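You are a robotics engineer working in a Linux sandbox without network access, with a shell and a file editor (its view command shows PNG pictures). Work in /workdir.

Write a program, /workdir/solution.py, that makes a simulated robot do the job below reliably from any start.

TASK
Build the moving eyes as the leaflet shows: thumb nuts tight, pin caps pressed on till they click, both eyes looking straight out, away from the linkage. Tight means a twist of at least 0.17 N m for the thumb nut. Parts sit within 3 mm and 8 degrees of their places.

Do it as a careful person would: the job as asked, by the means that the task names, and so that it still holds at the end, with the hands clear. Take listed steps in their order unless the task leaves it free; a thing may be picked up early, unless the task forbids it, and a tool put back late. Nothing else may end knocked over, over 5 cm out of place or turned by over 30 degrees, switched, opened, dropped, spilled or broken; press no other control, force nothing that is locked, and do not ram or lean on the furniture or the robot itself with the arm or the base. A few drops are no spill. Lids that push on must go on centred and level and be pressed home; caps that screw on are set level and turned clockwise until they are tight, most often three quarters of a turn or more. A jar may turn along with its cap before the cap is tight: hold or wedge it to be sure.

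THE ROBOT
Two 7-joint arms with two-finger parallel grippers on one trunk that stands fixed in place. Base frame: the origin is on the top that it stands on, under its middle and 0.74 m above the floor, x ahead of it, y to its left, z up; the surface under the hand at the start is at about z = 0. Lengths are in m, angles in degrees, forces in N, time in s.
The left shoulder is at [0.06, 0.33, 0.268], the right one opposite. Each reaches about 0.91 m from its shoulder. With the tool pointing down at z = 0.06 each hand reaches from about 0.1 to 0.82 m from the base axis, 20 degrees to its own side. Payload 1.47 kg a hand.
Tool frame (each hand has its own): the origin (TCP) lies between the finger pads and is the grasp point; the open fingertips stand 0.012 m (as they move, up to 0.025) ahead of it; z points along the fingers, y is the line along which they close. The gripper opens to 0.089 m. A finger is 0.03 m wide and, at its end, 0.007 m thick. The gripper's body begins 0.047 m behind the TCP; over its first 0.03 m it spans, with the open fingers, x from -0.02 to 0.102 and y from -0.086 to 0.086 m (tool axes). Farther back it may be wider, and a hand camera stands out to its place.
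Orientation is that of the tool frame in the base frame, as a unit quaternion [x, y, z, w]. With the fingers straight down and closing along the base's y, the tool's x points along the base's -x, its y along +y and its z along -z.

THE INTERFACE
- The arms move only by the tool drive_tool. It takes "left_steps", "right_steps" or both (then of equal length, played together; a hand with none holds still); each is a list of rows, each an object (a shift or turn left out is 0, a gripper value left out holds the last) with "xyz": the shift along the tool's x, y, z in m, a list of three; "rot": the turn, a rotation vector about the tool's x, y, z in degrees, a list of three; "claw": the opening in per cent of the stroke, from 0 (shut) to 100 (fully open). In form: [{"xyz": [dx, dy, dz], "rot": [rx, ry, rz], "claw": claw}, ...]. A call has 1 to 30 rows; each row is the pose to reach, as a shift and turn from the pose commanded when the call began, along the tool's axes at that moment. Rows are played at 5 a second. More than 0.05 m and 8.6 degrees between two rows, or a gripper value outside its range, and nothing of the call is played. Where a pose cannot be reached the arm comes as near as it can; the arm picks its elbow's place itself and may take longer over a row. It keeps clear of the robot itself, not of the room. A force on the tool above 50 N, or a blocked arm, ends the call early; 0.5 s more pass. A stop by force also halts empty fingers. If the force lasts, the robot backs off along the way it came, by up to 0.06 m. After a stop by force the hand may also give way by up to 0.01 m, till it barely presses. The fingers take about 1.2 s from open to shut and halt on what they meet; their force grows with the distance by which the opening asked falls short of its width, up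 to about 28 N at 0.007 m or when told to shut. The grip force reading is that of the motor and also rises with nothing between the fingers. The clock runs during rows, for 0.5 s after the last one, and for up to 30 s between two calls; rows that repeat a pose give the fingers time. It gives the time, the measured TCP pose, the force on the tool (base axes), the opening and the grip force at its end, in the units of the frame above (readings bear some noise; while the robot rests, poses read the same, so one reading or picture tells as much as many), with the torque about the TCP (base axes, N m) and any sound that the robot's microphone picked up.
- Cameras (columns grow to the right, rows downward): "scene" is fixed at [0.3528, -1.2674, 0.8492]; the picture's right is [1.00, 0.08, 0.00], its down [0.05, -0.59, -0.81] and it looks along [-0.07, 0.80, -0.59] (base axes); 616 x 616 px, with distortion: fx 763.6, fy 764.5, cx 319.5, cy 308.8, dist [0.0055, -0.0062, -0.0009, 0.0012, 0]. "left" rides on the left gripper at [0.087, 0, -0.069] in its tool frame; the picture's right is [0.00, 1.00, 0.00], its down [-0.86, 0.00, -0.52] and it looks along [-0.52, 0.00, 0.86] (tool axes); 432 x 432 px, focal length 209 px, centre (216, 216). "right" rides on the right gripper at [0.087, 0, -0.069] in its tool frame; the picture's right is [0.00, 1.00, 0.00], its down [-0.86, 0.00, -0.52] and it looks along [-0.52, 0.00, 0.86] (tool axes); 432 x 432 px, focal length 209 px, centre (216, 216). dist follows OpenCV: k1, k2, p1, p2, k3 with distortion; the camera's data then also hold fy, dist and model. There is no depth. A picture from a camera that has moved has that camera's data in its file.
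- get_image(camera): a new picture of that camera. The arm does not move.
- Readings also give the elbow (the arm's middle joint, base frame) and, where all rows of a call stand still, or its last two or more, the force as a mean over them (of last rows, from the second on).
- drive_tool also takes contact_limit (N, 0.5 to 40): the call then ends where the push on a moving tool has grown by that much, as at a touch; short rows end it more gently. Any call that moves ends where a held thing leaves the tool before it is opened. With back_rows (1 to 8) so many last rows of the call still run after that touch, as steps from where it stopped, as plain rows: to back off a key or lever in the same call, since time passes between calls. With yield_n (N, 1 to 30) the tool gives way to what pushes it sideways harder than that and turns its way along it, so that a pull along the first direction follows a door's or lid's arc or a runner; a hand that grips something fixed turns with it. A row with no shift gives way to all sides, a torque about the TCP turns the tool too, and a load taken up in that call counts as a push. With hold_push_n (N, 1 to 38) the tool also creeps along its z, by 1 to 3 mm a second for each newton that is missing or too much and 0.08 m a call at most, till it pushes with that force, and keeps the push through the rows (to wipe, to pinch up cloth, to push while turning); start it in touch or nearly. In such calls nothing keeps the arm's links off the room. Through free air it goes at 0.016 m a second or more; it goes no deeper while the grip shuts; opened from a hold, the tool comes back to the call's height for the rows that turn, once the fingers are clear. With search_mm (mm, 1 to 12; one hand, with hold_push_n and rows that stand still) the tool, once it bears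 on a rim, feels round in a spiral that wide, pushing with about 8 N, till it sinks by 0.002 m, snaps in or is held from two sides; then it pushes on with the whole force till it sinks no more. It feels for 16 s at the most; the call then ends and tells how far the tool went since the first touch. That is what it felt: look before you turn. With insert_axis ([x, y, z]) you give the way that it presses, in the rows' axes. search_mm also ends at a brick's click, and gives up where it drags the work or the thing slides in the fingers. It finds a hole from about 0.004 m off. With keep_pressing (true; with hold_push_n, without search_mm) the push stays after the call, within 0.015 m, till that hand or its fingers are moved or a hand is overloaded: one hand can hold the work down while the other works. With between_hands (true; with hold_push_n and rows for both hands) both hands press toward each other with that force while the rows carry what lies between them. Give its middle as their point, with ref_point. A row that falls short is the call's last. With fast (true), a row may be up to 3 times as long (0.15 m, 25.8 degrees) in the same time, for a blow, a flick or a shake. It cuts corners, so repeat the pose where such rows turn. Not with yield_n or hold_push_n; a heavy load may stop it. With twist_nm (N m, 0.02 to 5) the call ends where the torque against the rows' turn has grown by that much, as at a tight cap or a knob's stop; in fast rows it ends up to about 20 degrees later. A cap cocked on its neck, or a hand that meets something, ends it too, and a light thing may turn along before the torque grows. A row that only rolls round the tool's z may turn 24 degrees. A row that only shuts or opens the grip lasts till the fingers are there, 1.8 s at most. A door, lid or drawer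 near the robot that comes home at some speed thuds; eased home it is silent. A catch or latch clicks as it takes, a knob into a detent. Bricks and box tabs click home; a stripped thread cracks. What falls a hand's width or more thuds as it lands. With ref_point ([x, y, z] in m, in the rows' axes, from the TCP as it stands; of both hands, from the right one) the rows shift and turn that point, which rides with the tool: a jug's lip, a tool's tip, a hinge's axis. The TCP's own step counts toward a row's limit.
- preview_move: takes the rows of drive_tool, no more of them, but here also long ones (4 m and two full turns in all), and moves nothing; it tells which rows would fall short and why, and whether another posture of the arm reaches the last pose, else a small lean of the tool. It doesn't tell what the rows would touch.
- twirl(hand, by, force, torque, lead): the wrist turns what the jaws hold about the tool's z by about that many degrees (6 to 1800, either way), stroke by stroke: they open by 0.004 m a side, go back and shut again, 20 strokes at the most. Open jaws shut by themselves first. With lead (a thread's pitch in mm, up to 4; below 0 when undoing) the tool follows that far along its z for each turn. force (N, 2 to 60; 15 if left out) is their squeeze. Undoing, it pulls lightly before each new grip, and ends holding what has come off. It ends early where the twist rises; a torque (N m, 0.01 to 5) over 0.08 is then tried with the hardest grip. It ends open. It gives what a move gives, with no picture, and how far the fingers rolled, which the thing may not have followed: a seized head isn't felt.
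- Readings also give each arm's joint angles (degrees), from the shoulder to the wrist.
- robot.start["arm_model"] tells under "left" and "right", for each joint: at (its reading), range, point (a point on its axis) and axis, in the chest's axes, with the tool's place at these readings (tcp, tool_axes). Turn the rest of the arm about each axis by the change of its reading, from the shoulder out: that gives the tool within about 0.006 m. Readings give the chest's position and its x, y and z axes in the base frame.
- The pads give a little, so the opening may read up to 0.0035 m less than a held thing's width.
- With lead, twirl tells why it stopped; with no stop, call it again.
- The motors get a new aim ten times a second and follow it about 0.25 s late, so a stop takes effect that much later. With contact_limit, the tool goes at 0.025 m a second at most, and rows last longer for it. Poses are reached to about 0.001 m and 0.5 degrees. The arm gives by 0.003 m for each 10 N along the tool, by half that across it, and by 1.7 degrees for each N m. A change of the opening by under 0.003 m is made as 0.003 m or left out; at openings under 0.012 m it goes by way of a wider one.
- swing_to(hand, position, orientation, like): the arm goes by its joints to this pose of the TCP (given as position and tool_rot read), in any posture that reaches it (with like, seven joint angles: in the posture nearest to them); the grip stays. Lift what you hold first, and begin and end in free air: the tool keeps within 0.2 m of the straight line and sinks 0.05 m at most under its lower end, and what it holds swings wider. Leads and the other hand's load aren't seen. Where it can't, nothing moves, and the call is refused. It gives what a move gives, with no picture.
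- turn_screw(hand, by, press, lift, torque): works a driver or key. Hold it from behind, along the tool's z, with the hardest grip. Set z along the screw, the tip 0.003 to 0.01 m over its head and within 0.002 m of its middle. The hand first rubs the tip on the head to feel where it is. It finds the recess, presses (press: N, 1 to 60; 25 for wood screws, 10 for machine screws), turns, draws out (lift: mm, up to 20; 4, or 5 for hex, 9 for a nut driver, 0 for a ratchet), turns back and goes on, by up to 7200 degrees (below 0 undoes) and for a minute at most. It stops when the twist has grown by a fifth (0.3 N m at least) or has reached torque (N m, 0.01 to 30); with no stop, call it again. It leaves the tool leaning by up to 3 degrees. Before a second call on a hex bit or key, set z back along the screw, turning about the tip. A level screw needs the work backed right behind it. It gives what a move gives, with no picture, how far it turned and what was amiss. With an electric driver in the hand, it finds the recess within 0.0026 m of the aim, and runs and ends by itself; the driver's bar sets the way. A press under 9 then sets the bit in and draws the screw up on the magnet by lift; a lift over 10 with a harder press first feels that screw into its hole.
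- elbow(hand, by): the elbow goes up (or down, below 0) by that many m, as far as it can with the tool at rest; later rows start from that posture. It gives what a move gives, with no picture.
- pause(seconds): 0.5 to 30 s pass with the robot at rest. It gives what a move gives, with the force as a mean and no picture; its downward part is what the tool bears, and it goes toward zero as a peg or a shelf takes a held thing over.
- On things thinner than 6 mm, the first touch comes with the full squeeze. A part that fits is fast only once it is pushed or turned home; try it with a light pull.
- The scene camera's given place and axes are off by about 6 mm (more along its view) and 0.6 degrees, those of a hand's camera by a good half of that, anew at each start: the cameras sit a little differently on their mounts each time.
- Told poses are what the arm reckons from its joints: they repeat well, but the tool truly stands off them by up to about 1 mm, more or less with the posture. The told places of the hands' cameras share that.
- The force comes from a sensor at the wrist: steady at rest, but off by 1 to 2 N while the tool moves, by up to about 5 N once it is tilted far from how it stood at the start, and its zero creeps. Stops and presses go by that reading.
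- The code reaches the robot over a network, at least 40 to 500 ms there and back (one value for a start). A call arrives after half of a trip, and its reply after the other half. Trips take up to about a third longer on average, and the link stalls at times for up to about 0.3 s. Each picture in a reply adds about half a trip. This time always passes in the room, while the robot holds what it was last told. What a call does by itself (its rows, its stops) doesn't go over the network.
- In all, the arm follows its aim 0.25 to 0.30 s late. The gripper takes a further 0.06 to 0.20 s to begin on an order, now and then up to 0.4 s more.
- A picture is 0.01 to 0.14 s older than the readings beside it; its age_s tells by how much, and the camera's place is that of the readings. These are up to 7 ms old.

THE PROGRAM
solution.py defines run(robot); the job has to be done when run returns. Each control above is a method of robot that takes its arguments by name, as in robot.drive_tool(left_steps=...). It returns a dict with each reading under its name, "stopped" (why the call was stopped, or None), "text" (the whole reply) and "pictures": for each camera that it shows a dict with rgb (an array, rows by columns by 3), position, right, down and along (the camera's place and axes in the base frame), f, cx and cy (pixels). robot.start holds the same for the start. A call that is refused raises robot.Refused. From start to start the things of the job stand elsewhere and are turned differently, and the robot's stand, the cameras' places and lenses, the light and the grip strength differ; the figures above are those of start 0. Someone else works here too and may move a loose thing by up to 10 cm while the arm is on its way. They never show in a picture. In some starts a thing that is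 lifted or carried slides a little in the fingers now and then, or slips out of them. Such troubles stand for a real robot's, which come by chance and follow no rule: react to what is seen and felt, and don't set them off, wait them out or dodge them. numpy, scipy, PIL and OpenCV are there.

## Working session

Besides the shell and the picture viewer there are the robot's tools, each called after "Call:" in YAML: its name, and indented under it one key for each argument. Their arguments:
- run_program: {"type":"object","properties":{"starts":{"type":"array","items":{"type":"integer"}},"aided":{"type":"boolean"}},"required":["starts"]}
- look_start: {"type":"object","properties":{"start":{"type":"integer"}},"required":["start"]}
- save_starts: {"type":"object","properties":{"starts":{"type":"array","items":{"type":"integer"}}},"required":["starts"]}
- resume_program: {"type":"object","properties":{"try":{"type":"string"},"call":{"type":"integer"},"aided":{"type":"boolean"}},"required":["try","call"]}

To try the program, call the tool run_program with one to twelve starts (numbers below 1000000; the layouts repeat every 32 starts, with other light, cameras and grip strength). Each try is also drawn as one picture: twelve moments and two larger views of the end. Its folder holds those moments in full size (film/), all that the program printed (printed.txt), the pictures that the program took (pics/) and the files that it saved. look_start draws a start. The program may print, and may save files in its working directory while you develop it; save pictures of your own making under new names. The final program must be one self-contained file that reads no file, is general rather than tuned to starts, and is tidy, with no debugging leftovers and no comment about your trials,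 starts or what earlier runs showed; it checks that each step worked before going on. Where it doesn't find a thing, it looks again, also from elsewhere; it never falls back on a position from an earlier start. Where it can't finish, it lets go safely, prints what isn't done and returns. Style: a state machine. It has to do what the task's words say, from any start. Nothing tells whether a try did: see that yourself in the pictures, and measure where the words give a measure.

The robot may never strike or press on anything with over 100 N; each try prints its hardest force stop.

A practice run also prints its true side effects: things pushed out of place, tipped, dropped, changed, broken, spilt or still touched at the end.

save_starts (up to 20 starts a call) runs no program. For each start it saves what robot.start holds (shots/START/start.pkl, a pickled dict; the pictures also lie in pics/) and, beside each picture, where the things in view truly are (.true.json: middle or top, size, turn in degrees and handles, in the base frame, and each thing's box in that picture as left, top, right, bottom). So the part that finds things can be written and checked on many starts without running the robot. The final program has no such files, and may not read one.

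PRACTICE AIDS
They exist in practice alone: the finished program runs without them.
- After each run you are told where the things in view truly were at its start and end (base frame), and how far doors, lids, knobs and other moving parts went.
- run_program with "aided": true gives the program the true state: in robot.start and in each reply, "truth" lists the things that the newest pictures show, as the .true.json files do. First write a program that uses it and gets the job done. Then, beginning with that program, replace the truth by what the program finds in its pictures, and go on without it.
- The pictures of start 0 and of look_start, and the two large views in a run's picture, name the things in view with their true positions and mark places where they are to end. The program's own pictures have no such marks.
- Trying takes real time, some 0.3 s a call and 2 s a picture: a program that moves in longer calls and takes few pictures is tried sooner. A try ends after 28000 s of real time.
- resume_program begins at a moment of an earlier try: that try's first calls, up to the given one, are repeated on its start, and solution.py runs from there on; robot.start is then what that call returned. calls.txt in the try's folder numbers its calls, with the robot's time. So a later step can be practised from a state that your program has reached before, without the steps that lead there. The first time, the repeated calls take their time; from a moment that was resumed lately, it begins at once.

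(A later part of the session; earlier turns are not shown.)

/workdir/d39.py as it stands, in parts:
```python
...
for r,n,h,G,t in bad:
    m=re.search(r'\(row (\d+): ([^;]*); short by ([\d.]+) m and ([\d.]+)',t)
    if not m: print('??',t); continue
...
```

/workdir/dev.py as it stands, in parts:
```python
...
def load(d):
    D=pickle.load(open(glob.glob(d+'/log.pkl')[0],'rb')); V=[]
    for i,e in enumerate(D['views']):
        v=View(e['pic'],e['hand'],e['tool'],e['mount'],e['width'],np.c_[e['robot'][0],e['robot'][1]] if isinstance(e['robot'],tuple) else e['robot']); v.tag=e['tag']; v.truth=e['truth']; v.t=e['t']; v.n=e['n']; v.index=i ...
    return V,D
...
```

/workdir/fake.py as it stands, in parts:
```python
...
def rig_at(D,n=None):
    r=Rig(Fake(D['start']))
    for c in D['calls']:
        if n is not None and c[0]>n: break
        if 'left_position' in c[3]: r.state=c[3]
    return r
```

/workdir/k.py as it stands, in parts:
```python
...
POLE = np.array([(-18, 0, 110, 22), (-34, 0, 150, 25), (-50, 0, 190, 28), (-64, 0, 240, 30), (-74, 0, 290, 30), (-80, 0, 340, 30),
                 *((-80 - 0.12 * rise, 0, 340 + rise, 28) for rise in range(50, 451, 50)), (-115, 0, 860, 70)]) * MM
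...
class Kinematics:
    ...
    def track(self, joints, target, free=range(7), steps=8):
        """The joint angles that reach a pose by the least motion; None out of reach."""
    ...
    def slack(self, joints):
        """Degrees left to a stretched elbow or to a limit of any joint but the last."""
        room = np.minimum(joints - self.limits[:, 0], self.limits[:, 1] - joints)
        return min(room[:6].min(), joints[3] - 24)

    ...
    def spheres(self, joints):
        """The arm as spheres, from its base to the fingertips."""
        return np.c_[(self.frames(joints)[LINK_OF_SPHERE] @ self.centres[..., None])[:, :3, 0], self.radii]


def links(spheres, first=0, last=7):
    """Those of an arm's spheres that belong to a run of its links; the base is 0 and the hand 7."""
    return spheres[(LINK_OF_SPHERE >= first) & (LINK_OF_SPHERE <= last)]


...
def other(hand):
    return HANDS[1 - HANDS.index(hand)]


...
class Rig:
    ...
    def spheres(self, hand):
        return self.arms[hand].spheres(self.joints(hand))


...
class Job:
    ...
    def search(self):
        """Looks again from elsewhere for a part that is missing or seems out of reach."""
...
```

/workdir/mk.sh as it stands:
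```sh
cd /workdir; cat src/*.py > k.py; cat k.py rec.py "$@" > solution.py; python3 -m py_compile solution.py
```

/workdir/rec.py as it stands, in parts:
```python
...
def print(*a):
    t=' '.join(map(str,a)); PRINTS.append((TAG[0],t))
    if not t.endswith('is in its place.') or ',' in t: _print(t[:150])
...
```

```bash
cd /workdir && ls runs/027_start22 && cat runs/027_start22/printed.txt && cat runs/027_start22/calls.txt | cut -c1-200 | tail -130 && cat rec.py
```

```text
calls.txt
film
film.png
log.pkl
pics
printed.txt
probes.pkl
solution.py
the left hand has no way to [ 0.24  -0.204  0.13 ]
the left hand has no way to [ 0.06 -0.11  0.13]
the left hand has no way to [ 0.033 -0.187  0.13 ]
motor, choose: swing_to was refused: it found no way there; nothing moved
the left hand has no way to [ 0.24  -0.204  0.13 ]
the left hand has no way to [ 0.06 -0.11  0.13]
the left hand has no way to [ 0.033 -0.187  0.13 ]
motor, choose: swing_to was refused: it found no way there; nothing moved
the left hand has no way to [ 0.24  -0.204  0.13 ]
the left hand has no way to [ 0.06 -0.11  0.13]
the left hand has no way to [ 0.033 -0.187  0.13 ]
[ 103.   32. -132.  153. -150.  -54.  138.] [ 110.   28. -136.  152. -155.  -52.  145.]
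[ 89. -28. -44. 152. 155. -52. -56.] [ 90. -28. -44. 152. 155. -52. -55.]
[ 141.   33. -130.  153. -150.  -55.  137.] [ 150.   28. -136.  152. -155.  -52.  145.]
Not done: motor, strap, first nut, second nut, first spacer, second spacer, first lever, second lever, crank, tie bar, link, first lever's cap, second
real 339s robot 355s calls 412 pics 25
283 249.9 s preview_move
284 252.3 s drive_tool
285 253.9 s swing_to
286 255.6 s swing_to
287 257.3 s swing_to
288 258.9 s swing_to
289 260.5 s swing_to
290 260.6 s preview_move
291 264.0 s drive_tool
292 264.8 s drive_tool
293 264.9 s preview_move
294 264.9 s preview_move
295 265.0 s preview_move
296 265.0 s preview_move
297 265.1 s preview_move
298 266.9 s drive_tool
299 267.0 s preview_move
300 267.0 s preview_move
301 267.1 s preview_move
302 267.1 s preview_move
303 267.1 s preview_move
304 269.4 s swing_to
305 269.4 s preview_move
306 270.6 s drive_tool
307 272.2 s drive_tool
308 272.3 s preview_move
309 272.3 s preview_move
310 272.4 s preview_move
311 272.4 s preview_move
312 272.5 s preview_move
313 274.3 s drive_tool
314 274.4 s preview_move
315 274.4 s preview_move
316 274.5 s preview_move
317 274.5 s preview_move
318 274.6 s preview_move
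319 278.9 s swing_to
320 278.9 s preview_move
321 280.2 s drive_tool
322 282.0 s drive_tool
323 282.0 s preview_move
324 282.1 s preview_move
325 282.1 s preview_move
326 282.2 s preview_move
327 282.2 s preview_move
328 283.1 s drive_tool
329 287.0 s swing_to
330 287.1 s preview_move
331 288.3 s drive_tool
332 288.3 s preview_move
333 288.4 s preview_move
334 288.4 s preview_move
335 288.5 s preview_move
336 288.5 s preview_move
337 288.6 s preview_move
338 292.0 s drive_tool
339 292.0 s preview_move
340 292.1 s preview_move
341 292.1 s preview_move
342 292.2 s preview_move
343 292.2 s preview_move
344 292.3 s preview_move
345 294.5 s drive_tool
346 294.6 s preview_move
347 294.6 s preview_move
348 294.7 s preview_move
349 294.7 s preview_move
350 294.8 s preview_move
351 294.8 s preview_move
352 298.3 s drive_tool
353 298.3 s preview_move
354 298.4 s preview_move
355 298.4 s preview_move
356 298.5 s preview_move
357 298.5 s preview_move
358 298.6 s preview_move
359 300.6 s drive_tool
360 300.6 s preview_move
361 300.7 s preview_move
362 300.8 s preview_move
363 300.8 s preview_move
364 300.9 s preview_move
365 301.7 s drive_tool
366 303.2 s drive_tool
367 307.1 s swing_to
368 308.7 s swing_to
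369 310.2 s swing_to
370 313.1 s swing_to
371 314.8 s swing_to
372 317.4 s swing_to
373 319.2 s swing_to
374 319.2 s preview_move
375 320.4 s drive_tool
376 320.5 s get_image
377 320.6 s preview_move
378 320.6 s preview_move
379 320.7 s preview_move
380 320.7 s preview_move
381 323.3 s swing_to
382 324.9 s swing_to
383 326.6 s swing_to
384 328.3 s swing_to
385 329.9 s swing_to
386 331.6 s swing_to
387 333.3 s swing_to
388 333.3 s preview_move
389 334.6 s drive_tool
390 334.6 s get_image
391 334.7 s preview_move
392 334.7 s preview_move
393 334.8 s preview_move
394 334.8 s preview_move
395 336.6 s swing_to
396 338.3 s swing_to
397 340.0 s swing_to
398 341.7 s swing_to
399 343.3 s swing_to
400 344.9 s swing_to
401 346.6 s swing_to
402 346.6 s preview_move
403 347.8 s drive_tool
404 347.9 s get_image
405 348.0 s preview_move
406 348.0 s preview_move
407 348.1 s preview_move
408 348.1 s preview_move
409 349.9 s swing_to
410 351.7 s swing_to
411 353.6 s swing_to
412 355.3 s swing_to

# ---- development recorder
import pickle as _pickle, time as _time, traceback as _tb
LOG=[]; TAG=['']; EXTRA={}; EVENTS=[]; JOB=[None]
np.set_printoptions(precision=4,suppress=True,linewidth=200)
_view_of=Rig.view_of
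def _rec_view(self,hand,picture):
    v=_view_of(self,hand,picture); j=JOB[0]
    LOG.append(dict(tag=TAG[0],hand=hand,pic=dict(picture),tool=v.tool,mount=v.mount,width=v.width,robot=v.robot,t=self.state['t'],truth=getattr(self.robot,'truth',None),n=getattr(self.robot,'n',0),before=_snap(j)))
    v.index=len(LOG)-1
    return v
Rig.view_of=_rec_view
def _snap(j):
    if j is None or j.bench is None: return None
    b=j.bench; m=j.move
    return dict(plate=b.plate,fitted={k:p.pose.copy() for k,p in b.fitted.items()},loose=[(p.kind.name,p.pose.copy(),p.merit,p.range) for p in b.loose],in_hand=j.in_hand,missing=j.missing and (j.missing.kind.name,j.missing.origin,list(j.missing.examined),j.missing.found and (j.missing.found.pose,j.missing.found.merit)),step=j.step and j.step.name,
        move=m and dict(kind=m.part.kind.name,pose=m.part.pose.copy(),hand=m.hand,**{a:getattr(m,a,None) for a in ('hold','turn','lean','seat_turn')},pick=m.pick,spot=m.spot,score=m.score),
        room=[(s.corners[:,0].min(),s.corners[:,0].max()) for s,_ in b.room[:-2]],mounts=dict(j.rig.mounts),tools={h:j.rig.tool(h) for h in HANDS})
class Proxy:
    def __init__(s,r):
        s._r=r; s.start=r.start; s.Refused=r.Refused; s.truth=r.start.get('truth'); s.n=0; s.calls=[]
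    def __getattr__(s,name):
        f=getattr(s._r,name)
        def g(**k):
            o=f(**k); s.n+=1
            if o.get('truth'): s.truth=o['truth']
            s.calls.append((s.n,name,k,{a:b for a,b in o.items() if a!='pictures'},TAG[0]))
            return o
        return g
def _wrap(name):
    f=getattr(Job,name)
    def g(self):
        TAG[0]=f"{STEPS.index(self.step) if self.step else 17}:{name}"; t0=_time.time(); c0=_time.process_time(); n0=self.rig.robot.n; out=None
        try:
            out=f(self); return out
        except Exception as e:
            out=repr(e); raise
        finally: EVENTS.append(dict(tag=TAG[0],out=str(out),n0=n0,n=self.rig.robot.n,real=_time.time()-t0,cpu=_time.process_time()-c0,t=self.rig.state['t'],views=len(LOG),snap=_snap(self)))
    setattr(Job,name,g)
for _s in State:
    if _s.name!='END': _wrap(_s.name.lower())
_print=print; PRINTS=[]
def print(*a):
    t=' '.join(map(str,a)); PRINTS.append((TAG[0],t))
    if not t.endswith('is in its place.') or ',' in t: _print(t[:150])
def run(robot):
    p=Proxy(robot); t0=_time.time()
    try:
        JOB[0]=Job(p); JOB[0].run()
    finally:
        j=JOB[0]
        if j and j.bench: EXTRA.update(floor=j.bench.floor,tints=j.bench.tints,clear=np.packbits(j.bench.relief.clear),bare=j.bench.relief.bare,gaps=j.bench.gaps)
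        _pickle.dump(dict(views=LOG,calls=p.calls,events=EVENTS,prints=PRINTS,start={k:v for k,v in robot.start.items() if k!='pictures'},extra=EXTRA),open('log.pkl','wb'))
        _print(f'real {_time.time()-t0:.0f}s robot {j.rig.state["t"]:.0f}s calls {p.n} pics {len(LOG)}')
```

```bash
cd /workdir && sh mk.sh && cat > d45.py <<'EOF'
import pickle, numpy as np, re
from k import *
np.set_printoptions(precision=1,suppress=True,linewidth=200)
L=pickle.load(open('runs/027_start22/log.pkl','rb'))
t=0
for n,name,k,o,tag in L['calls']:
    if name=='swing_to':
        h=k['hand']
        print(n,tag,h,np.array(k['like']),'got',np.abs(np.array(o[h+'_joint angles'])-k['like']).max().round(0),'dt %.1f'%(o['t']-t),o['stopped'] or '')
    t=o.get('t',t)
print([(e['tag'],e['n'],e['out'][:60]) for e in L['events']])
EOF
python3 d45.py
```

```text
11 0:calibrate right [-19.4 -27.6  21.5 108.1  10.1  97.3 132.9] got 0.0 dt 3.8 
12 0:calibrate right [ 18.8 -26.8  14.3  95.4   6.7 109.9 118.6] got 2.0 dt 1.6 
13 0:calibrate right [ 56.9 -25.9   7.2  82.7   3.3 122.5 104.3] got 0.0 dt 1.5 
14 0:calibrate right [ 95. -25.   0.  70.   0. 135.  90.] got 2.0 dt 1.6 
15 0:calibrate left [ 52.2  18.    0.   93.6   0.   68.4 127.8] got 0.0 dt 6.1 
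25 0:calibrate left [  57.2   21.6    0.   105.4    0.    53.  -137.2] got 3.0 dt 3.4 
30 0:calibrate left [ 65.   -5.8   1.8 128.7  -0.6  57.2 -79.8] got 5.0 dt 1.9 
31 0:calibrate left [ 76.1 -30.4   0.  155.    0.   55.5 -23.2] got 2.0 dt 1.9 
32 0:calibrate left [ 84.8 -27.8   0.8 112.5   0.5  95.2  33. ] got 3.0 dt 1.9 
33 0:calibrate left [ 95. -25.   0.  70.   0. 135.  90.] got 2.0 dt 1.9 
34 0:calibrate right [ 67.8 -34.    0.6 111.2   0.1 102.8 115.1] got 5.0 dt 1.7 
35 0:calibrate right [ 42.7 -43.1   0.  152.6  -0.   70.5 141.2] got 2.0 dt 1.6 
42 0:calibrate right [ 49.7 -30.6   0.  148.2  -0.   62.4 -31.9] got 1.0 dt 3.2 
46 0:calibrate right [  33.1  -13.7    0.   148.9   -0.    44.8 -138.4] got 0.0 dt 3.6 
50 0:survey right [  70.    -9.4    0.   116.9   -0.    72.5 -135. ] got 1.0 dt 8.3 
54 0:survey right [  29.4    3.6    0.6  101.4    0.1   75.1 -135. ] got 1.0 dt 3.0 
55 0:survey right [ -10.    16.3    0.    86.    -0.    77.6 -135. ] got 0.0 dt 1.5 
59 0:survey right [ 30.2  -9.5  -0.2 112.1   0.   77.4 -67.5] got 2.0 dt 2.6 
60 0:survey right [ 70.  -35.4   0.  138.3  -0.   77.2  -0. ] got 2.0 dt 2.1 
64 0:survey right [ 39.  -35.4   0.7 138.2   0.5  77.2  34.4] got 1.0 dt 2.1 
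65 0:survey right [ 10.  -35.4   0.  138.3  -0.   77.2  70. ] got 1.0 dt 1.6 
69 0:survey right [ 30.   -9.4   0.  116.9  -0.   72.5 135. ] got 2.0 dt 2.8 
73 0:survey right [ 50.  -35.4   0.  138.3  -0.   77.2 -70. ] got 0.0 dt 5.4 
77 0:survey right [  9.9  -9.6   0.1 112.2   0.   77.4   0. ] got 1.0 dt 2.9 
78 0:survey right [-30.   16.3   0.   86.   -0.   77.6  70. ] got 2.0 dt 3.0 
82 0:survey right [13.1  2.7 -1.7 80.3  0.5 97.1 76.3] got 3.0 dt 2.4 
83 0:survey right [ 54.  -11.1  -0.8  75.2   0.3 116.   83.1] got 3.0 dt 2.4 
84 0:survey right [ 95. -25.   0.  70.  -0. 135.  90.] got 2.0 dt 2.5 
85 0:survey left [ 71.3 -30.2   0.5 104.1   0.4 106.1  79.4] got 4.0 dt 1.5 
86 0:survey left [ 50.  -35.5   0.  138.3   0.   77.2  70. ] got 2.0 dt 1.5 
90 0:survey left [ 61.5  -6.1  -0.6 120.6  -0.5  65.5  88.5] got 2.0 dt 2.2 
91 0:survey left [ 71.3  23.5   0.  102.6   0.   53.9 106.3] got 1.0 dt 2.2 
114 0:survey left [ 90.    2.2   0.  131.8   0.   46.   90. ] got 7.0 dt 2.5 
129 0:survey left [ 90.    2.2   0.  131.8   0.   46.  -90. ] got 16.0 dt 4.6 
139 0:survey left [ 68.5 -13.6   0.  148.8   0.   44.8  68.5] got 4.0 dt 3.9 
176 0:survey right [ 97.1 -11.7 -33.3  90.6 -38.3  88.2 102.9] got 6.0 dt 3.1 
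177 0:survey right [101.4   1.7 -67.4 111.1 -77.2  41.5 116.8] got 13.0 dt 1.7 
178 0:survey right [ 105.8   15.  -101.6  131.7 -116.1   -5.1  130.7] got 2.0 dt 1.8 
179 0:recover left [ 82.2   2.2   0.  137.6   0.   40.1  16.3] got 3.0 dt 2.8 
180 0:recover left [ 71.3  23.5   0.  102.6   0.   53.9 106.3] got 0.0 dt 2.6 
190 0:recover right [ 87.7  24.3 -84.9 104.2 -86.9   3.4 135.8] got 1.0 dt 1.7 
191 0:recover right [ 77.8   7.9 -56.6  92.8 -58.   47.2 129.3] got 0.0 dt 1.7 
192 0:recover right [ 67.8  -8.6 -28.3  81.4 -29.   91.1 122.8] got 4.0 dt 1.7 
193 0:recover right [ 57.8 -25.    0.   70.    0.  135.  116.3] got 5.0 dt 1.6 
194 0:recover right [ 95. -25.   0.  70.   0. 135.  90.] got 2.0 dt 1.6 
209 0:recover left [ 90.    2.2   0.  131.8   0.   46.   90. ] got 6.0 dt 2.4 
224 0:recover left [ 90.    2.2   0.  131.8   0.   46.  -90. ] got 15.0 dt 4.5 
234 0:recover left [ 68.5 -13.6   0.  148.8   0.   44.8  68.5] got 5.0 dt 3.9 
271 0:recover right [ 97.3 -11.7 -33.3  90.6 -38.3  88.3 103.1] got 6.0 dt 2.4 
272 0:recover right [101.5   1.6 -67.4 111.1 -77.2  41.6 116.9] got 13.0 dt 1.7 
273 0:recover right [ 105.8   15.  -101.6  131.7 -116.1   -5.1  130.8] got 5.0 dt 1.7 
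274 0:recover left [ 82.2   2.2   0.  137.6   0.   40.1  16.4] got 4.0 dt 2.8 
275 0:recover left [ 71.3  23.5   0.  102.6   0.   53.9 106.3] got 0.0 dt 2.6 
285 0:recover right [ 87.8  24.3 -84.9 104.1 -87.2   3.3 136.1] got 2.0 dt 1.6 
286 0:recover right [ 77.8   7.9 -56.6  92.8 -58.1  47.2 129.3] got 0.0 dt 1.7 
287 0:recover right [ 67.8  -8.5 -28.3  81.4 -29.   91.1 122.6] got 5.0 dt 1.7 
288 0:recover right [ 57.8 -25.    0.   70.    0.  135.  115.8] got 4.0 dt 1.6 
289 0:recover right [ 95. -25.   0.  70.   0. 135.  90.] got 2.0 dt 1.6 
304 0:recover left [ 90.    2.2   0.  131.8   0.   46.   90. ] got 7.0 dt 2.5 
319 0:recover left [ 90.    2.2   0.  131.8   0.   46.  -90. ] got 16.0 dt 4.6 
329 0:recover left [ 68.5 -13.6   0.  148.8   0.   44.8  68.5] got 5.0 dt 3.9 
367 0:recover left [ 95.  -34.8   0.  146.    0.   68.8  90. ] got 4.0 dt 3.9 
368 0:recover left [ 93.  -30.    1.6 108.1   1.  101.8  89.1] got 6.0 dt 1.6 
369 0:recover left [ 95. -25.   0.  70.   0. 135.  90.] got 2.0 dt 1.5 
370 0:recover right [ 97.  -11.7 -33.3  90.6 -38.4  88.3 102.8] got 6.0 dt 2.9 
371 0:recover right [101.4   1.6 -67.4 111.1 -77.2  41.6 116.7] got 13.0 dt 1.7 
372 0:recover right [ 105.7   15.  -101.6  131.7 -116.1   -5.1  130.7] got 3.0 dt 2.6 
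373 0:recover right [ 110.1   28.4 -135.7  152.2 -155.   -51.8  144.6] got 7.0 dt 1.8 
381 0:recover right [ 101.1   23.4 -119.4  152.7 -106.8  -53.6  110.1] got 3.0 dt 2.9 
382 0:recover right [  99.3   14.7 -106.9  152.6  -63.1  -53.3   82.6] got 1.0 dt 1.6 
383 0:recover right [ 97.4   6.1 -94.3 152.5 -19.5 -53.   55.2] got 1.0 dt 1.7 
384 0:recover right [ 95.5  -2.5 -81.8 152.5  24.1 -52.7  27.7] got 6.0 dt 1.7 
385 0:recover right [ 93.6 -11.2 -69.3 152.4  67.7 -52.4   0.3] got 7.0 dt 1.6 
386 0:recover right [ 91.8 -19.8 -56.8 152.3 111.4 -52.1 -27.2] got 4.0 dt 1.7 
387 0:recover right [ 89.9 -28.4 -44.2 152.2 155.  -51.8 -54.6] got 1.0 dt 1.7 
395 0:recover right [ 97.8 -20.  -57.2 152.1 111.1 -51.6 -27. ] got 4.0 dt 2.0 
396 0:recover right [106.5 -12.  -70.3 152.1  66.7 -51.6   1.6] got 6.0 dt 1.7 
397 0:recover right [115.2  -3.9 -83.4 152.1  22.4 -51.7  30.2] got 3.0 dt 1.7 
398 0:recover right [123.9   4.2 -96.5 152.1 -22.  -51.7  58.8] got 2.0 dt 1.7 
399 0:recover right [ 132.7   12.3 -109.6  152.2  -66.3  -51.7   87.4] got 1.0 dt 1.6 
400 0:recover right [ 141.4   20.3 -122.6  152.2 -110.7  -51.7  116. ] got 5.0 dt 1.6 
401 0:recover right [ 150.1   28.4 -135.7  152.2 -155.   -51.8  144.6] got 8.0 dt 1.7 
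409 0:retire right [ 129.8   18.8  -97.9  132.2 -112.2   -7.2  125.5] got 3.0 dt 2.1 
410 0:retire right [118.2   4.2 -65.2 111.5 -74.8  40.2 113.7] got 6.0 dt 1.8 
411 0:retire right [106.6 -10.4 -32.6  90.7 -37.4  87.6 101.8] got 4.0 dt 1.9 
412 0:retire right [ 95. -25.   0.  70.   0. 135.  90.] got 1.0 dt 1.7 
[('0:orient', 10, 'State.FIND_PLATE'), ('0:find_plate', 10, 'State.CALIBRATE'), ('0:calibrate', 28, 'State.CALIBRATE'), ('0:calibrate', 49, 'State.REVIEW'), ('0:review', 49, 'State.SURVEY'), ('0:survey', 53, 'State.SURVEY'), ('0:survey', 58, 'State.SURVEY'), ('0:survey', 63, 'State.SURVEY'), ('0:survey', 68, 'State.SURVEY'), ('0:survey', 72, 'State.SURVEY'), ('0:survey', 76, 'State.SURVEY'), ('0:survey', 81, 'State.SURVEY'), ('0:survey', 89, 'State.SURVEY'), ('0:survey', 89, 'State.CHOOSE'), ('0:recover', 178, 'State.CHOOSE'), ('0:recover', 273, 'State.CHOOSE'), ('0:retire', 412, 'State.END')]
```

```bash
cd /workdir && cat fake.py && cat > d46.py <<'EOF'
import pickle, numpy as np, re
from k import *
from fake import *
np.set_printoptions(precision=1,suppress=True,linewidth=200)
L=pickle.load(open('runs/027_start22/log.pkl','rb'))
P=pickle.load(open('runs/027_start22/probes.pkl','rb'))
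print(len(P)); print(P[0]['text']); print(P[-1]['text'])
EOF
python3 d46.py; cat d44.py d43.py
```

```text
from dev import *
class Fake:
    class Refused(Exception): pass
    def __init__(s,start): s.start=start
    def preview_move(s,**k): return {'text':'ok'}
def rig_at(D,n=None):
    r=Rig(Fake(D['start']))
    for c in D['calls']:
        if n is not None and c[0]>n: break
        if 'left_position' in c[3]: r.state=c[3]
    return r
67
left hand would fall short: row 16, 17, 18, 19, 20, 21, 22, 23, 24, 25, 26, 27, 28 (row 16: the arm would meet the robot's body; short by 0.004 m and 0.0 degrees; no clear posture reaches the last pose from here)
right hand would fall short: row 24, 25, 26, 27, 28 (row 24: the arm would meet the robot's body; short by 0.007 m and 0.0 degrees; no clear posture reaches the last pose from here)
from d43 import *
def why(b,mv,m):
    h,T,w=m.hand,m.pick,m.opening; a=mv.rig.arms[h]; up=backed(T,APPROACH); things=b.around(but=m.part)+b.assembly()
    g=min((round(finger_gap(T,w,[t])*1000,1),i) for i,t in enumerate(things)); q=a.solve(T)
    vals=dict(table=carry(T,hand_points(round(w/MM)))[:,2].min()*1e3,room=hand_gap(T,w,b.room)*1e3,path=min(hand_gap(U,w,b.room) for U in between(T,up,0.04))*1e3,thing=g[0],
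       robot=-99,wall=-99,slack=-99,roll=-99)
    if q is not None:
        vals['robot'],vals['wall']=np.array(arm_gaps(a.spheres(q),mv.rivals[h],b.room))*1e3; vals['slack']=a.slack(q); vals['roll']=a.roll_left(q)-12
    return min(v+8*(k=='table') for k,v in vals.items()),f"{h[0]} hold {m.hold} turn {m.turn} lean {m.lean} skew {m.skew} "+' '.join(f'{k} {v:.0f}' for k,v in vals.items())+f' #{g[1]} ease {mv.ease(h,up,T):.2f}'
if __name__=='__main__':
  for spec in sys.argv[1:]:
    n,x,y=spec.split(','); r,D,s=latest(n); b,mv,pl=bench_at(D,s); p=min(b.loose,key=lambda p:np.linalg.norm(p.pose[:2,3]-[float(x),float(y)])); k=p.kind
    print(r,k.name,p.pose[:2,3],round(yaw_of(p.pose)),'uv',carry(inverse(b.floor),p.pose[:3,3])[:2],round(wrap(yaw_of(p.pose)-yaw_of(b.floor),180)),[(round(s.corners[:,0].min(),3),round(s.corners[:,0].max(),3)) for s,_ in b.room[:-2]])
    end=round(k.shape.corners[:,0].max()/MM)-15
    res=[why(b,mv,Move(0,p,h,hold,t,l,sk)) for h in HANDS for hold in ((0,) if k.round else (*k.holds,end,-end)) for t in range(0,360,15 if k.round else 180) for l in (0,12,-12,22,-22,33,-33,45,-45) for sk in ((0,) if k.round else (0,20,-20,35,-35))]
    for v,t in sorted(res,reverse=True)[:7]: print('  ',t)
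from d27 import *
import sys
def latest(n):
    for r in sorted(glob.glob(f'runs/0[2-9]?_start{n}')+glob.glob(f'runs/018_start{n}'),reverse=True):
        if glob.glob(r+'/log.pkl'):
            D=pickle.load(open(r+'/log.pkl','rb')); ev=[e for e in D['events'] if e['tag']=='0:choose']
            if ev and 'clear' in D['extra']: return r,D,ev[0]['snap']
def d(m): return m and (m.hand[0],m.lean,m.skew,m.hold,round(float(m.score),2),m.part.pose[:2,3].round(2).tolist(),m.spot is not None and m.spot[:2,3].round(2).tolist())
if __name__=='__main__':
  for n in sys.argv[1].split(','):
    r,D,s=latest(n); b,mv,pl=bench_at(D,s); out=[]; t0=time.time()
    for st in STEPS:
        m=pl.choose(st)
        if not m or m.score<0.25 or m.skew: out.append((st.name,d(m) or [p.pose[:2,3].round(3).tolist() for p in b.loose if p.kind is st.kind]))
        b.fitted[st.name]=Part(st.kind,b.seat(st))
        if m: b.loose.remove(m.part)
    print(r[5:],round(time.time()-t0),*out,sep='\n   ',flush=True)
```

```bash
cd /workdir && cat > d46.py <<'EOF'
import pickle, numpy as np, re, sys
from k import *
from fake import *
np.set_printoptions(precision=0,suppress=True,linewidth=200)
L=pickle.load(open('runs/027_start22/log.pkl','rb'))
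P=pickle.load(open('runs/027_start22/probes.pkl','rb'))
rig=rig_at(L)
for p in P:
    h=p['h']; a=rig.arms[h]; o=rig.arms[other(h)]
    m=re.search(r'row (\d+): ([^;]*); short by ([\d.]+) m',p['text'])
    first=int(m.group(1)) if m else None
    q=p['q'][h]; out=None
    rival=np.vstack([POLE,o.spheres(p['q'][other(h)])])
    for i,T in enumerate(p['P']):
        q2=a.track(q,T,steps=30)
        if q2 is None: break
        q=q2
        if first and i==first-1 or (not first and i==len(p['P'])-1):
            s=a.spheres(q)
            G=cdist(s[:,:3],rival[:,:3])-s[:,3:]-rival[:,3]
            i1,i2=np.unravel_index(G.argmin(),G.shape)
            A,B=links(s,last=2),links(s,first=6)
            G2=cdist(A[:,:3],B[:,:3])-A[:,3:]-B[:,3]
            j1,j2=np.unravel_index(G2.argmin(),G2.shape)
            c=np.array([0.06,-0.33]) if p['tag']!='pole' else np.zeros(2)
            out='r=%.0f rival %.0f (s%d,r%d) self %.0f (%d,%d) slack %.0f'%(np.linalg.norm(T[:2,3]-c)*1e3,G.min()*1e3,i1-len(s)+8,i2-len(POLE),G2.min()*1e3,j1,j2-2,a.slack(q))
            break
    print(p['tag'],p['args'],'w%.0f'%(p['w']*1e3),first,m and m.group(2)[:40].replace('the arm would meet',''),m and m.group(3),out)
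EOF
python3 d46.py
```

```text
other (35, 0.008, 180, 0) w30 16  the robot's body 0.004 r=120 rival -5 (s7,r2) self 349 (8,-2) slack 72
other (35, 0.05, 180, 0) w30 16  the robot's body 0.004 r=120 rival -1 (s7,r3) self 351 (8,-2) slack 71
other (35, 0.008, 180, 12) w30 21  the robot's body 0.006 r=100 rival -3 (s7,r2) self 339 (7,-2) slack 75
other (35, 0.008, 180, 22) w30 20  the robot's body 0.007 r=89 rival 3 (s5,r0) self 330 (7,-2) slack 77
other (35, 0.01, 180, 45) w30 21  the robot's body 0.005 r=93 rival 3 (s5,r0) self 316 (7,-2) slack 76
other (35, 0.008, 90, 0) w30 12  the robot's body 0.007 r=140 rival 16 (s3,r1) self 331 (7,-2) slack 74
other (35, 0.05, 90, 0) w30 14  the robot's body 0.005 r=130 rival 3 (s3,r2) self 334 (7,-2) slack 72
other (35, 0.008, 90, 12) w30 15  the robot's body 0.006 r=130 rival 20 (s3,r1) self 316 (7,-2) slack 78
other (35, 0.008, 90, 22) w30 15  the robot's body 0.007 r=114 rival 17 (s3,r1) self 307 (7,-2) slack 77
other (35, 0.01, 90, 45) w30 18  the robot's body 0.006 r=108 rival 17 (s5,r0) self 294 (7,-2) slack 72
other (35, 0.008, 90, 0) w89 9  the robot's body 0.007 r=155 rival 30 (s3,r1) self 326 (7,-2) slack 76
other (35, 0.05, 90, 0) w89 10  the robot's body 0.006 r=150 rival 23 (s3,r2) self 329 (7,-2) slack 74
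other (35, 0.008, 90, 12) w89 13  the robot's body 0.004 r=140 rival 30 (s3,r1) self 313 (7,-2) slack 78
other (35, 0.008, 90, 22) w89 11  the robot's body 0.003 r=134 rival 36 (s3,r1) self 303 (7,-2) slack 75
other (35, 0.01, 90, 45) w89 15  the robot's body 0.004 r=123 rival 32 (s5,r0) self 292 (7,-2) slack 73
other (90, 0.008, 90, 0) w30 15  the robot's body 0.008 r=125 rival 1 (s3,r1) self 300 (7,-2) slack 68
other (90, 0.05, 90, 0) w30 15  the robot's body 0.007 r=125 rival -2 (s3,r2) self 302 (7,-2) slack 69
other (90, 0.008, 90, 12) w30 18  the robot's body 0.006 r=115 rival 6 (s3,r1) self 273 (7,-2) slack 58
other (90, 0.008, 90, 22) w30 17  the robot's body 0.005 r=104 rival 7 (s3,r1) self 259 (8,-2) slack 53
other (90, 0.01, 90, 45) w30 21  the robot's body 0.006 r=93 rival -4 (s-2,r-16) self 232 (7,-2) slack 45
other (90, 0.008, 90, 0) w88 11  the robot's body 0.007 r=145 rival 20 (s3,r1) self 286 (7,-2) slack 63
other (90, 0.05, 90, 0) w88 11  the robot's body 0.007 r=145 rival 18 (s3,r2) self 288 (7,-2) slack 64
other (90, 0.008, 90, 12) w88 15  the robot's body 0.006 r=130 rival 20 (s3,r1) self 263 (7,-2) slack 55
other (90, 0.008, 90, 22) w88 15  the robot's body 0.008 r=114 rival 17 (s3,r1) self 252 (8,-2) slack 50
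other (90, 0.01, 90, 45) w88 18  the robot's body 0.005 r=108 rival -4 (s-2,r-16) self 221 (2,-2) slack 42
other (90, 0.008, 270, 0) w30 15  the robot's body 0.008 r=125 rival 1 (s2,r1) self 291 (7,-2) slack 68
other (90, 0.05, 270, 0) w30 15  the robot's body 0.006 r=125 rival -2 (s2,r2) self 292 (7,-2) slack 69
other (90, 0.008, 270, 12) w30 18  the robot's body 0.006 r=115 rival 6 (s2,r1) self 266 (7,-2) slack 58
other (90, 0.008, 270, 22) w30 17  the robot's body 0.005 r=104 rival 7 (s2,r1) self 255 (7,-2) slack 53
other (90, 0.01, 270, 45) w30 21  the robot's body 0.006 r=93 rival -16 (s-2,r-15) self 222 (7,-2) slack 45
pole (0, 0.008, 180, 0) w30 23  the robot's body 0.005 r=65 rival -6 (s7,r-16) self 130 (5,-2) slack 23
pole (0, 0.008, 180, 12) w30 25  the robot's body 0.008 r=60 rival 12 (s7,r-16) self 152 (5,-2) slack 25
pole (0, 0.008, 180, 22) w30 25  the robot's body 0.004 r=64 rival 34 (s7,r-16) self 178 (4,-2) slack 28
pole (0, 0.01, 180, 33) w30 26  the robot's body 0.008 r=64 rival 53 (s7,r-16) self 198 (4,-2) slack 32
pole (0, 0.01, 180, 45) w30 26  the robot's body 0.005 r=68 rival 66 (s4,r-16) self 205 (0,2) slack 38
pole (0, 0.008, 90, 0) w30 17  the robot's body 0.004 r=95 rival 18 (s3,r-16) self 147 (4,-2) slack 24
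pole (0, 0.008, 90, 12) w30 21  the robot's body 0.008 r=80 rival 15 (s3,r-16) self 162 (4,-2) slack 26
pole (0, 0.008, 90, 22) w30 22  the robot's body 0.006 r=79 rival 26 (s3,r-16) self 181 (4,-2) slack 29
pole (0, 0.01, 90, 33) w30 22  the robot's body 0.003 r=84 rival 43 (s3,r-16) self 205 (4,-2) slack 34
pole (0, 0.01, 90, 45) w30 23  the robot's body 0.003 r=83 rival 57 (s3,r-16) self 221 (1,7) slack 40
pole (-45, 0.008, 180, 0) w30 23  the robot's body 0.007 r=65 rival -8 (s7,r-16) self 187 (5,-2) slack 32
pole (-45, 0.008, 180, 12) w30 24  the robot's body 0.003 r=65 rival 14 (s7,r-16) self 219 (7,-2) slack 40
pole (-45, 0.008, 180, 22) w30 25  the robot's body 0.004 r=64 rival 30 (s7,r-16) self 245 (7,-2) slack 48
pole (-45, 0.01, 180, 33) w30 25  the robot's body 0.003 r=69 rival 53 (s7,r-16) self 276 (7,-2) slack 57
pole (-45, 0.01, 180, 45) w30 26  the robot's body 0.005 r=68 rival 62 (s4,r-16) self 288 (0,5) slack 67
pole (-45, 0.008, 90, 0) w30 17  the robot's body 0.004 r=95 rival 14 (s3,r-16) self 197 (6,-2) slack 37
pole (-45, 0.008, 90, 12) w30 20  the robot's body 0.003 r=85 rival 16 (s3,r-16) self 220 (7,-2) slack 44
pole (-45, 0.008, 90, 22) w30 22  the robot's body 0.007 r=79 rival 22 (s3,r-16) self 242 (7,-2) slack 50
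pole (-45, 0.01, 90, 33) w30 22  the robot's body 0.004 r=84 rival 39 (s3,r-16) self 274 (7,-2) slack 60
pole (-45, 0.01, 90, 45) w30 23  the robot's body 0.004 r=83 rival 53 (s3,r-16) self 298 (0,5) slack 70
pole (-80, 0.008, 90, 0) w30 17  the robot's body 0.004 r=95 rival 6 (s3,r-16) self 215 (7,-2) slack 43
pole (-80, 0.008, 90, 12) w30 20  the robot's body 0.003 r=85 rival 8 (s3,r-16) self 242 (7,-2) slack 52
pole (-80, 0.008, 90, 22) w30 1  the other arm 0.013 r=179 rival -26 (s-1,r4) self 344 (7,-2) slack 69
pole (-80, 0.01, 90, 33) w30 1  the other arm 0.023 r=184 rival -73 (s-1,r4) self 367 (7,3) slack 51
pole (-80, 0.01, 90, 45) w30 1  the other arm 0.03 r=188 rival -82 (s-1,r4) self 359 (7,3) slack 24
own (-10, 0.008, 180, 0) w30 15  the robot's body 0.004 r=125 rival 214 (s-12,r-8) self 0 (2,7) slack 10
own (-10, 0.05, 180, 0) w30 15  the robot's body 0.004 r=125 rival 157 (s-11,r-8) self 4 (3,7) slack 11
own (-10, 0.008, 180, 12) w30 20  the robot's body 0.006 r=105 rival 224 (s-15,r-11) self 3 (2,7) slack 3
own (-10, 0.008, 180, 22) w30 23  the robot's body 0.004 r=94 rival 193 (s-15,r-11) self 7 (0,5) slack 19
own (30, 0.008, 90, 0) w30 11  the robot's body 0.003 r=145 rival 216 (s-3,r-13) self 21 (1,2) slack 15
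own (30, 0.05, 90, 0) w30 14  the robot's body 0.006 r=130 rival 207 (s-3,r-12) self 3 (2,2) slack 13
own (30, 0.008, 90, 12) w30 15  the robot's body 0.006 r=130 rival 224 (s-11,r-7) self 20 (1,2) slack -22
own (30, 0.008, 90, 22) w30 19  the robot's body 0.007 r=114 rival 197 (s-11,r-8) self 17 (1,2) slack -30
own (30, 0.008, 180, 0) w30 16  the robot's body 0.006 r=120 rival 185 (s-11,r-7) self -5 (2,7) slack 9
own (30, 0.05, 180, 0) w30 16  the robot's body 0.006 r=120 rival 137 (s-11,r-7) self -1 (3,7) slack 10
own (30, 0.008, 180, 12) w30 21  the robot's body 0.007 r=100 rival 229 (s3,r-16) self -2 (2,7) slack 3
own (30, 0.008, 180, 22) w30 24  the robot's body 0.007 r=89 rival 198 (s-11,r-8) self 3 (0,5) slack 19
```

```bash
cd /workdir && cat src/k_bench.py src/j_table.py
```

```text
# ---------------------------------------------------------------- what is known of the bench

class Relief:
    """How high unknown things may stand on the table, carved down by each picture. It serves as a shape."""
    STEP = 0.01

    def __init__(self, floor, feet):
        self.cells = table_grid(self.STEP, -0.2, 0.95, -0.85, 0.85)
        self.levels = np.arange(0, 0.235, self.STEP)
        self.corners = np.array([self.cells[0, 0], self.cells[-1, -1] + UP * self.levels[-1]])
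        self.bare = np.zeros(self.cells.shape[:2], bool)
        self.clear = np.zeros((len(self.levels),) + self.bare.shape, bool)
        self.clear[0] = carry(inverse(floor), self.cells)[..., 1] > -0.015
        for foot in feet:
            self.clear[0] |= np.linalg.norm(self.cells[..., :2] - foot[:2], axis=2) < 0.095
        self.field = None

    def carve(self, view, table, known):
        """Clears the space through which the view sees the table or things of known shape."""
        unknown = grown(~grown(table | known, 1), 1)
        passed = grown(~grown(unknown, 6), 6)
        pixels = view.project(self.cells)
        self.bare |= view.inside(pixels) & (view.sample(table.astype(np.uint8), pixels) > 0)
        for clear, z in zip(self.clear, self.levels):
            pixels = view.project(self.cells + UP * z)
            clear |= view.inside(pixels) & (view.sample(passed.astype(np.uint8), pixels) > 0)
        self.field = None

    def distance(self, points):
        """How far each point lies from anything unknown."""
        if self.field is None:
            free = np.logical_or.accumulate(self.clear, axis=0)
            self.field = (ndimage.distance_transform_edt(np.pad(free, ((0, 6), (0, 0), (0, 0)), constant_values=True)) - 0.7) * self.STEP
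        return ndimage.map_coordinates(self.field, ((points - self.cells[0, 0]) / self.STEP).T[::-1], order=1, mode="nearest")


class Bench:
    """The leaflets, the plate, the parts fitted to it and those that lie loose."""

    def __init__(self, floor, tints, feet):
        self.floor, self.tints = floor, tints
        self.relief = Relief(floor, feet)
        self.along = np.arange(-1.5, 1.5, 4 * MM)
        self.gaps = np.zeros((8, len(self.along)), bool)
        self.room = self.fixtures()
        self.plate = None
        self.fitted = {}
        self.loose = []

    def fixtures(self):
        """The wall, the pole's foot and the leaflets; these stand wherever the table was not seen through their plane."""
        labels, _ = ndimage.label(self.gaps.sum(0) < 2)
        runs = [self.along[window] / MM for window, in ndimage.find_objects(labels)]
        boards = [board_shape(run[0] - 3, run[-1] + 3) for run in runs if run[-1] - run[0] > 100]
        return [(shape, self.floor) for shape in boards + [wall_shape()]] + [POLE_FOOT]

    def assembly(self, but=None):
        """The plate and the fitted parts as (shape, pose)s."""
        if self.plate is None:
            return []
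        return [(PLATE, self.plate)] + [(part.kind.shape, self.plate @ part.pose)
                                        for name, part in self.fitted.items() if name != but]

    def top(self):
        """The height of the plate with what is fitted to it."""
        return max(carry(T, shape.corners)[:, 2].max() for shape, T in self.assembly())

    def around(self, but=None):
        """All that stands on the table but the leaflets and the assembly."""
        return [(self.relief, np.eye(4))] + [(part.kind.shape, part.pose) for part in self.loose if part is not but]

    def clutter(self):
        """All that a hand has to pass over, with a block for the assembly."""
        block = [] if self.plate is None else [(Shape([box(-113, 113, -87, 87, 0, self.top() / MM)]), self.plate)]
        return self.around() + block

    def seat(self, step):
        """A step's place in the plate's frame, as the parts that bear it were last seen."""
        frames = [self.fitted[name].pose if name in self.fitted else np.eye(4) for name, _, _ in step.points]
        points = np.array([carry(T, (x * MM, y * MM, 0))[:2] for T, (_, x, y) in zip(frames, step.points)])
        dx, dy = points[-1] - points[0]
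        yaw = math.degrees(math.atan2(dy, dx)) if len(points) > 1 else yaw_of(frames[0])
        return flat(*points.mean(0), step.z * MM, yaw + step.turn)

    def take_in(self, view, held=()):
        """Updates the loose parts, the relief and the leaflets' ends from a view; returns the parts that it shows."""
        known = np.any([np.zeros_like(view.blocked)] + [view.cover(*thing, 4) for thing in self.assembly()], axis=0)
        blocked = np.any([view.blocked] + [view.cover(*thing, 6) for thing in held], axis=0)
        scene = Scene(view, self.tints[view.hand], self.floor, known | blocked)
        for part in list(self.loose):
            cover = view.cover(part.kind.shape, part.pose)
            if cover.sum() > 60 and scene.table[cover].mean() > 0.5:
                self.loose.remove(part)
        shown = [recognise(scene, *patch) for patch in scene.patches()]
        shown = [self.note(part) for part in shown if part and part.merit > 0.36 and part.range < 0.62]
        for part in self.loose:
            known |= view.cover(part.kind.shape, part.pose, 3)
        self.relief.carve(view, scene.table, known & ~blocked)
        heights = np.linspace(0.015, 0.12, len(self.gaps))[:, None]
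        plane = np.dstack(np.broadcast_arrays(self.along, heights / math.tan(math.radians(BOARD_LEAN)), heights))
        pixels = view.project(carry(self.floor, plane))
        self.gaps |= view.inside(pixels) & (view.sample(scene.table.astype(np.uint8), pixels) > 0)
        self.room = self.fixtures()
        return shown

    def note(self, seen):
        """Enters a sighting, unless a better one of that spot is known; returns the entry that stands."""
        rivals = [part for part in self.loose if part.kind.shape.distance(
            carry(inverse(part.pose), [seen.pose[:3, 3] + UP * 4 * MM]))[0] < 0.008 or apart(part.pose, seen.pose)[0] < 0.018]
        best = max(rivals, key=lambda part: part.trust, default=None)
        if best and best.trust > seen.trust and not (seen.merit > 0.5 and seen.range < 0.26):
            return best
        self.loose = [part for part in self.loose if part not in rivals] + [seen]
        return seen

    def clear(self, part):
        """Forgets whatever else was thought to stand where a part has been found."""
        middle = carry(part.pose, part.kind.middle)
        self.loose = [known for known in self.loose if known.kind is not part.kind or np.linalg.norm(known.pose[:3, 3] - middle) > 0.025]
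        self.relief.clear[0] |= part.kind.shape.distance(carry(inverse(part.pose), self.relief.cells.reshape(-1, 3) + UP * middle[2])
                                                         ).reshape(self.relief.bare.shape) < 0.015
        self.relief.field = None

    def follow_plate(self, views, held=()):
        """Measures the plate anew, also where it has been moved; tells whether it was seen."""
        for moved in (False, True):
            guess = find_plate(views[-1], [*self.room, *held], self.fitted.values()) if moved else self.plate
            if guess is None:
                break
            guess = flat(*guess[:2, 3], 0, yaw_of(guess))
            others = [*self.room, *held, *((part.kind.shape, guess @ part.pose) for part in self.fitted.values())]
            T, _ = sweep(views, PLATE, guess, 4 * MM, MM, (-1, 0, 1), others)
            T, support = fit(views, PLATE, T, spread(3, 3, 0.7, 0.15, 0.15, 2), others)
            if support > 0.5:
                self.plate = T
                return True
        return False

    def seen_in_place(self, step, views):
        """The pose of a step's part if the views show it in its place, or else None."""
        kind, seat, others = step.kind, self.plate @ self.seat(step), self.assembly(but=step.name)
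        T, support = fit(views, kind.shape, seat, spread(1.5, 1.5, 0.3, 0.3, 0.3, 0.01 if kind.like is ANY_TURN else 4), others)
        if kind is EYE:
            view = max(views, key=lambda view: unit(carry(inverse(T), view.eye))[0])
            if abs(kind.askew(toward_iris(view, T, others), seat)) > 45 and unit(carry(inverse(T), view.eye))[0] > 0.2:
                return None
        return T if support > 0.3 and apart(T, seat)[0] < 2.8 * MM and abs(kind.askew(T, seat)) < 7 else None

    def uncovered(self):
        """The steps whose parts are fitted and not held down by another."""
        def covers(over, part):
            edges = carry(inverse(over.pose) @ raised(part.pose, 3 * MM), part.kind.shape.edges[:, :3])
            return over.pose[2, 3] > part.pose[2, 3] and over.kind.shape.distance(edges).min() < 0

        return [step for step in STEPS if step.name in self.fitted
                and not any(covers(over, self.fitted[step.name]) for over in self.fitted.values())]

    def follow_part(self, name, views, held=()):
        """Measures a fitted part anew, within the play that it has; returns the share of its edges found."""
        part = self.fitted[name]
        others = [*self.assembly(but=name), *held]
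        sigma = spread(0.8, 0.8, 0.01, 0.01, 0.01, 0.01 if part.kind.like is ANY_TURN else 3)
        T, support = fit(views, part.kind.shape, self.plate @ part.pose, sigma, others)
        if support > 0.4:
            part.pose = inverse(self.plate) @ T
        return support


# ---------------------------------------------------------------- the bare table and what stands on it

def pixel_grid(view):
    rows, columns = np.mgrid[:view.rgb.shape[0], :view.rgb.shape[1]]
    return np.dstack([columns, rows])


def in_front(view, floor):
    """A mask of the pixels that show the table's level, before the leaflets and not far off."""
    ground = view.on_level(pixel_grid(view), 0.0)
    behind = carry(inverse(floor), ground)[..., 1]
    return (behind < -0.02) & (behind > -0.5) & (np.linalg.norm(ground - view.eye, axis=2) < 0.7) & ~view.blocked


def table_tint(views, floor):
    """The commonest tint before the leaflets, as a camera renders it."""
    tints = np.vstack([cv2.GaussianBlur(view.colour, (0, 0), 2)[in_front(view, floor)][:, 1:] for view in views])
    counts, *ticks = np.histogram2d(*tints.T, bins=100, range=[(-0.25, 0.25)] * 2)
    peak = np.unravel_index(ndimage.gaussian_filter(counts, 1).argmax(), counts.shape)
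    return np.median(tints[np.linalg.norm(tints - [ticks[0][peak[0]], ticks[1][peak[1]]], axis=1) < 0.015], axis=0)


def smooth_table(view, tint, floor, hidden):
    """A mask of the wide, smooth stretches that have the table's tint."""
    slope = np.sqrt(cv2.GaussianBlur(view.slopes[..., 2], (0, 0), 0.7))
    likely = (np.linalg.norm(cv2.GaussianBlur(view.colour, (0, 0), 1.2)[..., 1:] - tint, axis=2) < 0.04) & ~hidden
    front = in_front(view, floor) & likely
    if not front.any():
        return front
    smooth = likely & (slope < 0.012 + 1.6 * np.median(slope[front]))
    labels, count = ndimage.label(grown(~grown(~smooth, 1), 1))
    areas = np.bincount(labels[front], minlength=count + 1) * (view.eye[2] / view.f) ** 2
    areas[0] = 0
    return (areas > 0.003)[labels]


class Scene:
    """A view split into the bare table and the patches that stand out from it."""

    def __init__(self, view, tint, floor, hidden):
        self.view, self.hidden = view, hidden
        smooth = smooth_table(view, tint, floor, hidden)
        weighted = np.dstack([view.colour, np.ones(smooth.shape)]).astype(np.float32) * smooth[..., None]
        spread_out = sum(weight * cv2.GaussianBlur(weighted, (0, 0), size) for size, weight in ((4, 1), (20, 0.01)))
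        self.contrast = view.colour - spread_out[..., :3] / np.maximum(spread_out[..., 3:], 1e-9)
        alike = np.linalg.norm(self.contrast * [1, 1.6, 1.6], axis=2) < 0.13
        self.table = ndimage.binary_propagation(smooth, mask=smooth | (alike & grown(smooth, 5) & ~hidden))

    def patches(self):
        """Yields a mask for each patch of a part's size that lies mostly amid the table."""
        rest = ndimage.binary_fill_holes(~self.table & ~self.hidden)
        labels, _ = ndimage.label(grown(~grown(~rest, 1), 1))
        for label, window in enumerate(ndimage.find_objects(labels), 1):
            rows, columns = np.nonzero(labels[window] == label)
            points = self.view.on_level(np.c_[columns + window[1].start, rows + window[0].start], 0.008)
            if len(points) > 20 and 0.009 < np.ptp(points, axis=0).max() < 0.135:
                mask = labels == label
                if self.table[grown(mask, 4) & ~grown(mask, 2)].mean() > 0.45:
                    yield mask, points


def foot_line(views, tints, floor):
    """The floor frame, refined by where the bare table ends at the leaflets."""
    rims = []
    for view in views:
        scene = Scene(view, tints[view.hand], floor, view.blocked)
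        points = view.on_level(pixel_grid(view)[grown(scene.table, 1) & ~scene.table & ~view.blocked], 0.0)
        rims.append(points[(abs(carry(inverse(floor), points)[:, 1]) < 0.03) & (np.linalg.norm(points - view.eye, axis=1) < 0.6)])
    refined, count = leaning_plane(np.vstack(rims), yaw_of(floor) + np.arange(-4, 4.1, 0.2), 1.5 * MM)
    return refined if count > 150 else floor


# ---------------------------------------------------------------- telling the parts

@dataclasses.dataclass(eq=False)
class Part:
    """A part as it was seen."""
    kind: Kind
    pose: np.ndarray
    merit: float = 1.0      # how well its model matched, from 0 to 1
    range: float = 0.0      # how far it was from the camera

    @property
    def trust(self):
        return self.merit - 0.6 * self.range


def paint_misfit(kind, contrast):
    """How far colours, given against the table's, lie from a kind's paint; a glint bleaches metal."""
    paint, (darkest, lightest), light = np.array(kind.paint[:2]), kind.paint[2:], contrast[..., 0]
    glint = (light > 0.3) & (kind in (NUT, STRAP))
    share = np.clip(contrast[..., 1:] @ paint / (paint @ paint + 1e-9), np.where(glint, 0.0, 0.4), 1.5)
    return np.maximum(np.linalg.norm(contrast[..., 1:] - share[..., None] * paint, axis=-1),
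                      0.5 * np.maximum(darkest - light, light - lightest))


def toward_iris(view, T, others=()):
    """An eyeball's pose, turned about its own axis to where the picture shows the green iris."""
    ball = EYE.shape.solids[0]
    around, up = np.meshgrid(np.radians(np.arange(0, 360, 3)), np.radians(np.arange(-30, 80, 3)))
    normals = np.dstack([np.cos(up) * np.cos(around), np.cos(up) * np.sin(around), np.sin(up)]).reshape(-1, 3)
    points = carry(T, ball.centre + ball.radius * normals)
    sight = view.eye - points
    facing = (normals @ T[:3, :3].T * sight).sum(1) / np.linalg.norm(sight, axis=1)
    weights = np.cos(up).ravel() * facing * (facing > 0.2) * view.unhidden(points, others)
    if not weights.any():
        return T
    colour = view.sample(view.colour, view.project(points))
    colour = colour - np.median(colour[weights > 0], axis=0)
    iris = np.clip(np.maximum(-colour[:, 1] / 0.08, -colour[:, 0] - 0.3), 0, 1) - 0.4
    turns = np.arange(0, 360, 2)
    gazes = np.c_[np.cos(np.radians(turns)), np.sin(np.radians(turns)), np.zeros(len(turns))]
    scores = (gazes @ normals.T > 0.85) @ (weights * iris) - 0.01 * gazes @ unit(carry(inverse(T), view.eye))
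    return T @ turned(z=turns[scores.argmax()])


def seek(view, kind, guess, others=(), turns=(-4, -2, 0, 2, 4)):
    """Finds an upright part within some millimetres of a guess; returns its pose and the share of its edges found."""
    sigma = spread(2, 2, 0.01, 0.01, 0.01, 0.01 if kind.like is ANY_TURN else 5)
    step = np.clip(np.linalg.norm(view.eye - guess[:3, 3]) / 150, MM, 1.5 * MM)
    T, _ = sweep([view], kind.shape, guess, 7.5 * MM, step, (0,) if kind.round else turns, others)
    T, support = fit([view], kind.shape, T, sigma, others)
    if kind is CRANK:
        T, support = fit([view], kind.shape, sweep([view], kind.shape, T, MM, 0.5 * MM, range(0, 360, 8), others)[0], sigma, others)
    elif kind is EYE:
        T, support = fit([view], kind.shape, toward_iris(view, T, others), sigma, others)
    return flat(*T[:2, 3], guess[2, 3], yaw_of(T)), support


def recognise(scene, mask, points):
    """The part that best explains a patch, or None."""
    view, best = scene.view, None
    _, sides, heading = cv2.minAreaRect((points[:, :2] / MM).astype(np.float32))
    heading += 90 * (sides[1] > sides[0])
    for kind in KINDS:
        length = np.ptp(kind.shape.corners[:, 0]) / MM
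        if paint_misfit(kind, scene.contrast[mask].mean(0)) > 0.075 or not 0.6 * length < max(sides) < 1.2 * length + 28:
            continue
        middle = view.on_level([columns.mean(), rows.mean()], 0.4 * kind.height)
        turns = (-9, -4, 0, 4, 9, 171, 176, 180, 184, 189)[:10 // len(kind.like)]
        T, support = seek(view, kind, flat(*middle[:2], 0, heading), turns=turns)
        cover = view.cover(kind.shape, T)
        overlap = (cover & mask).sum() / ((cover & ~scene.hidden) | mask).sum()
        merit = support * overlap * (cover & ~scene.hidden).sum() / max(cover.sum(), 1)
        if best is None or merit > best.merit:
            best = Part(kind, T, merit, np.linalg.norm(view.eye - T[:3, 3]))
    return best
```

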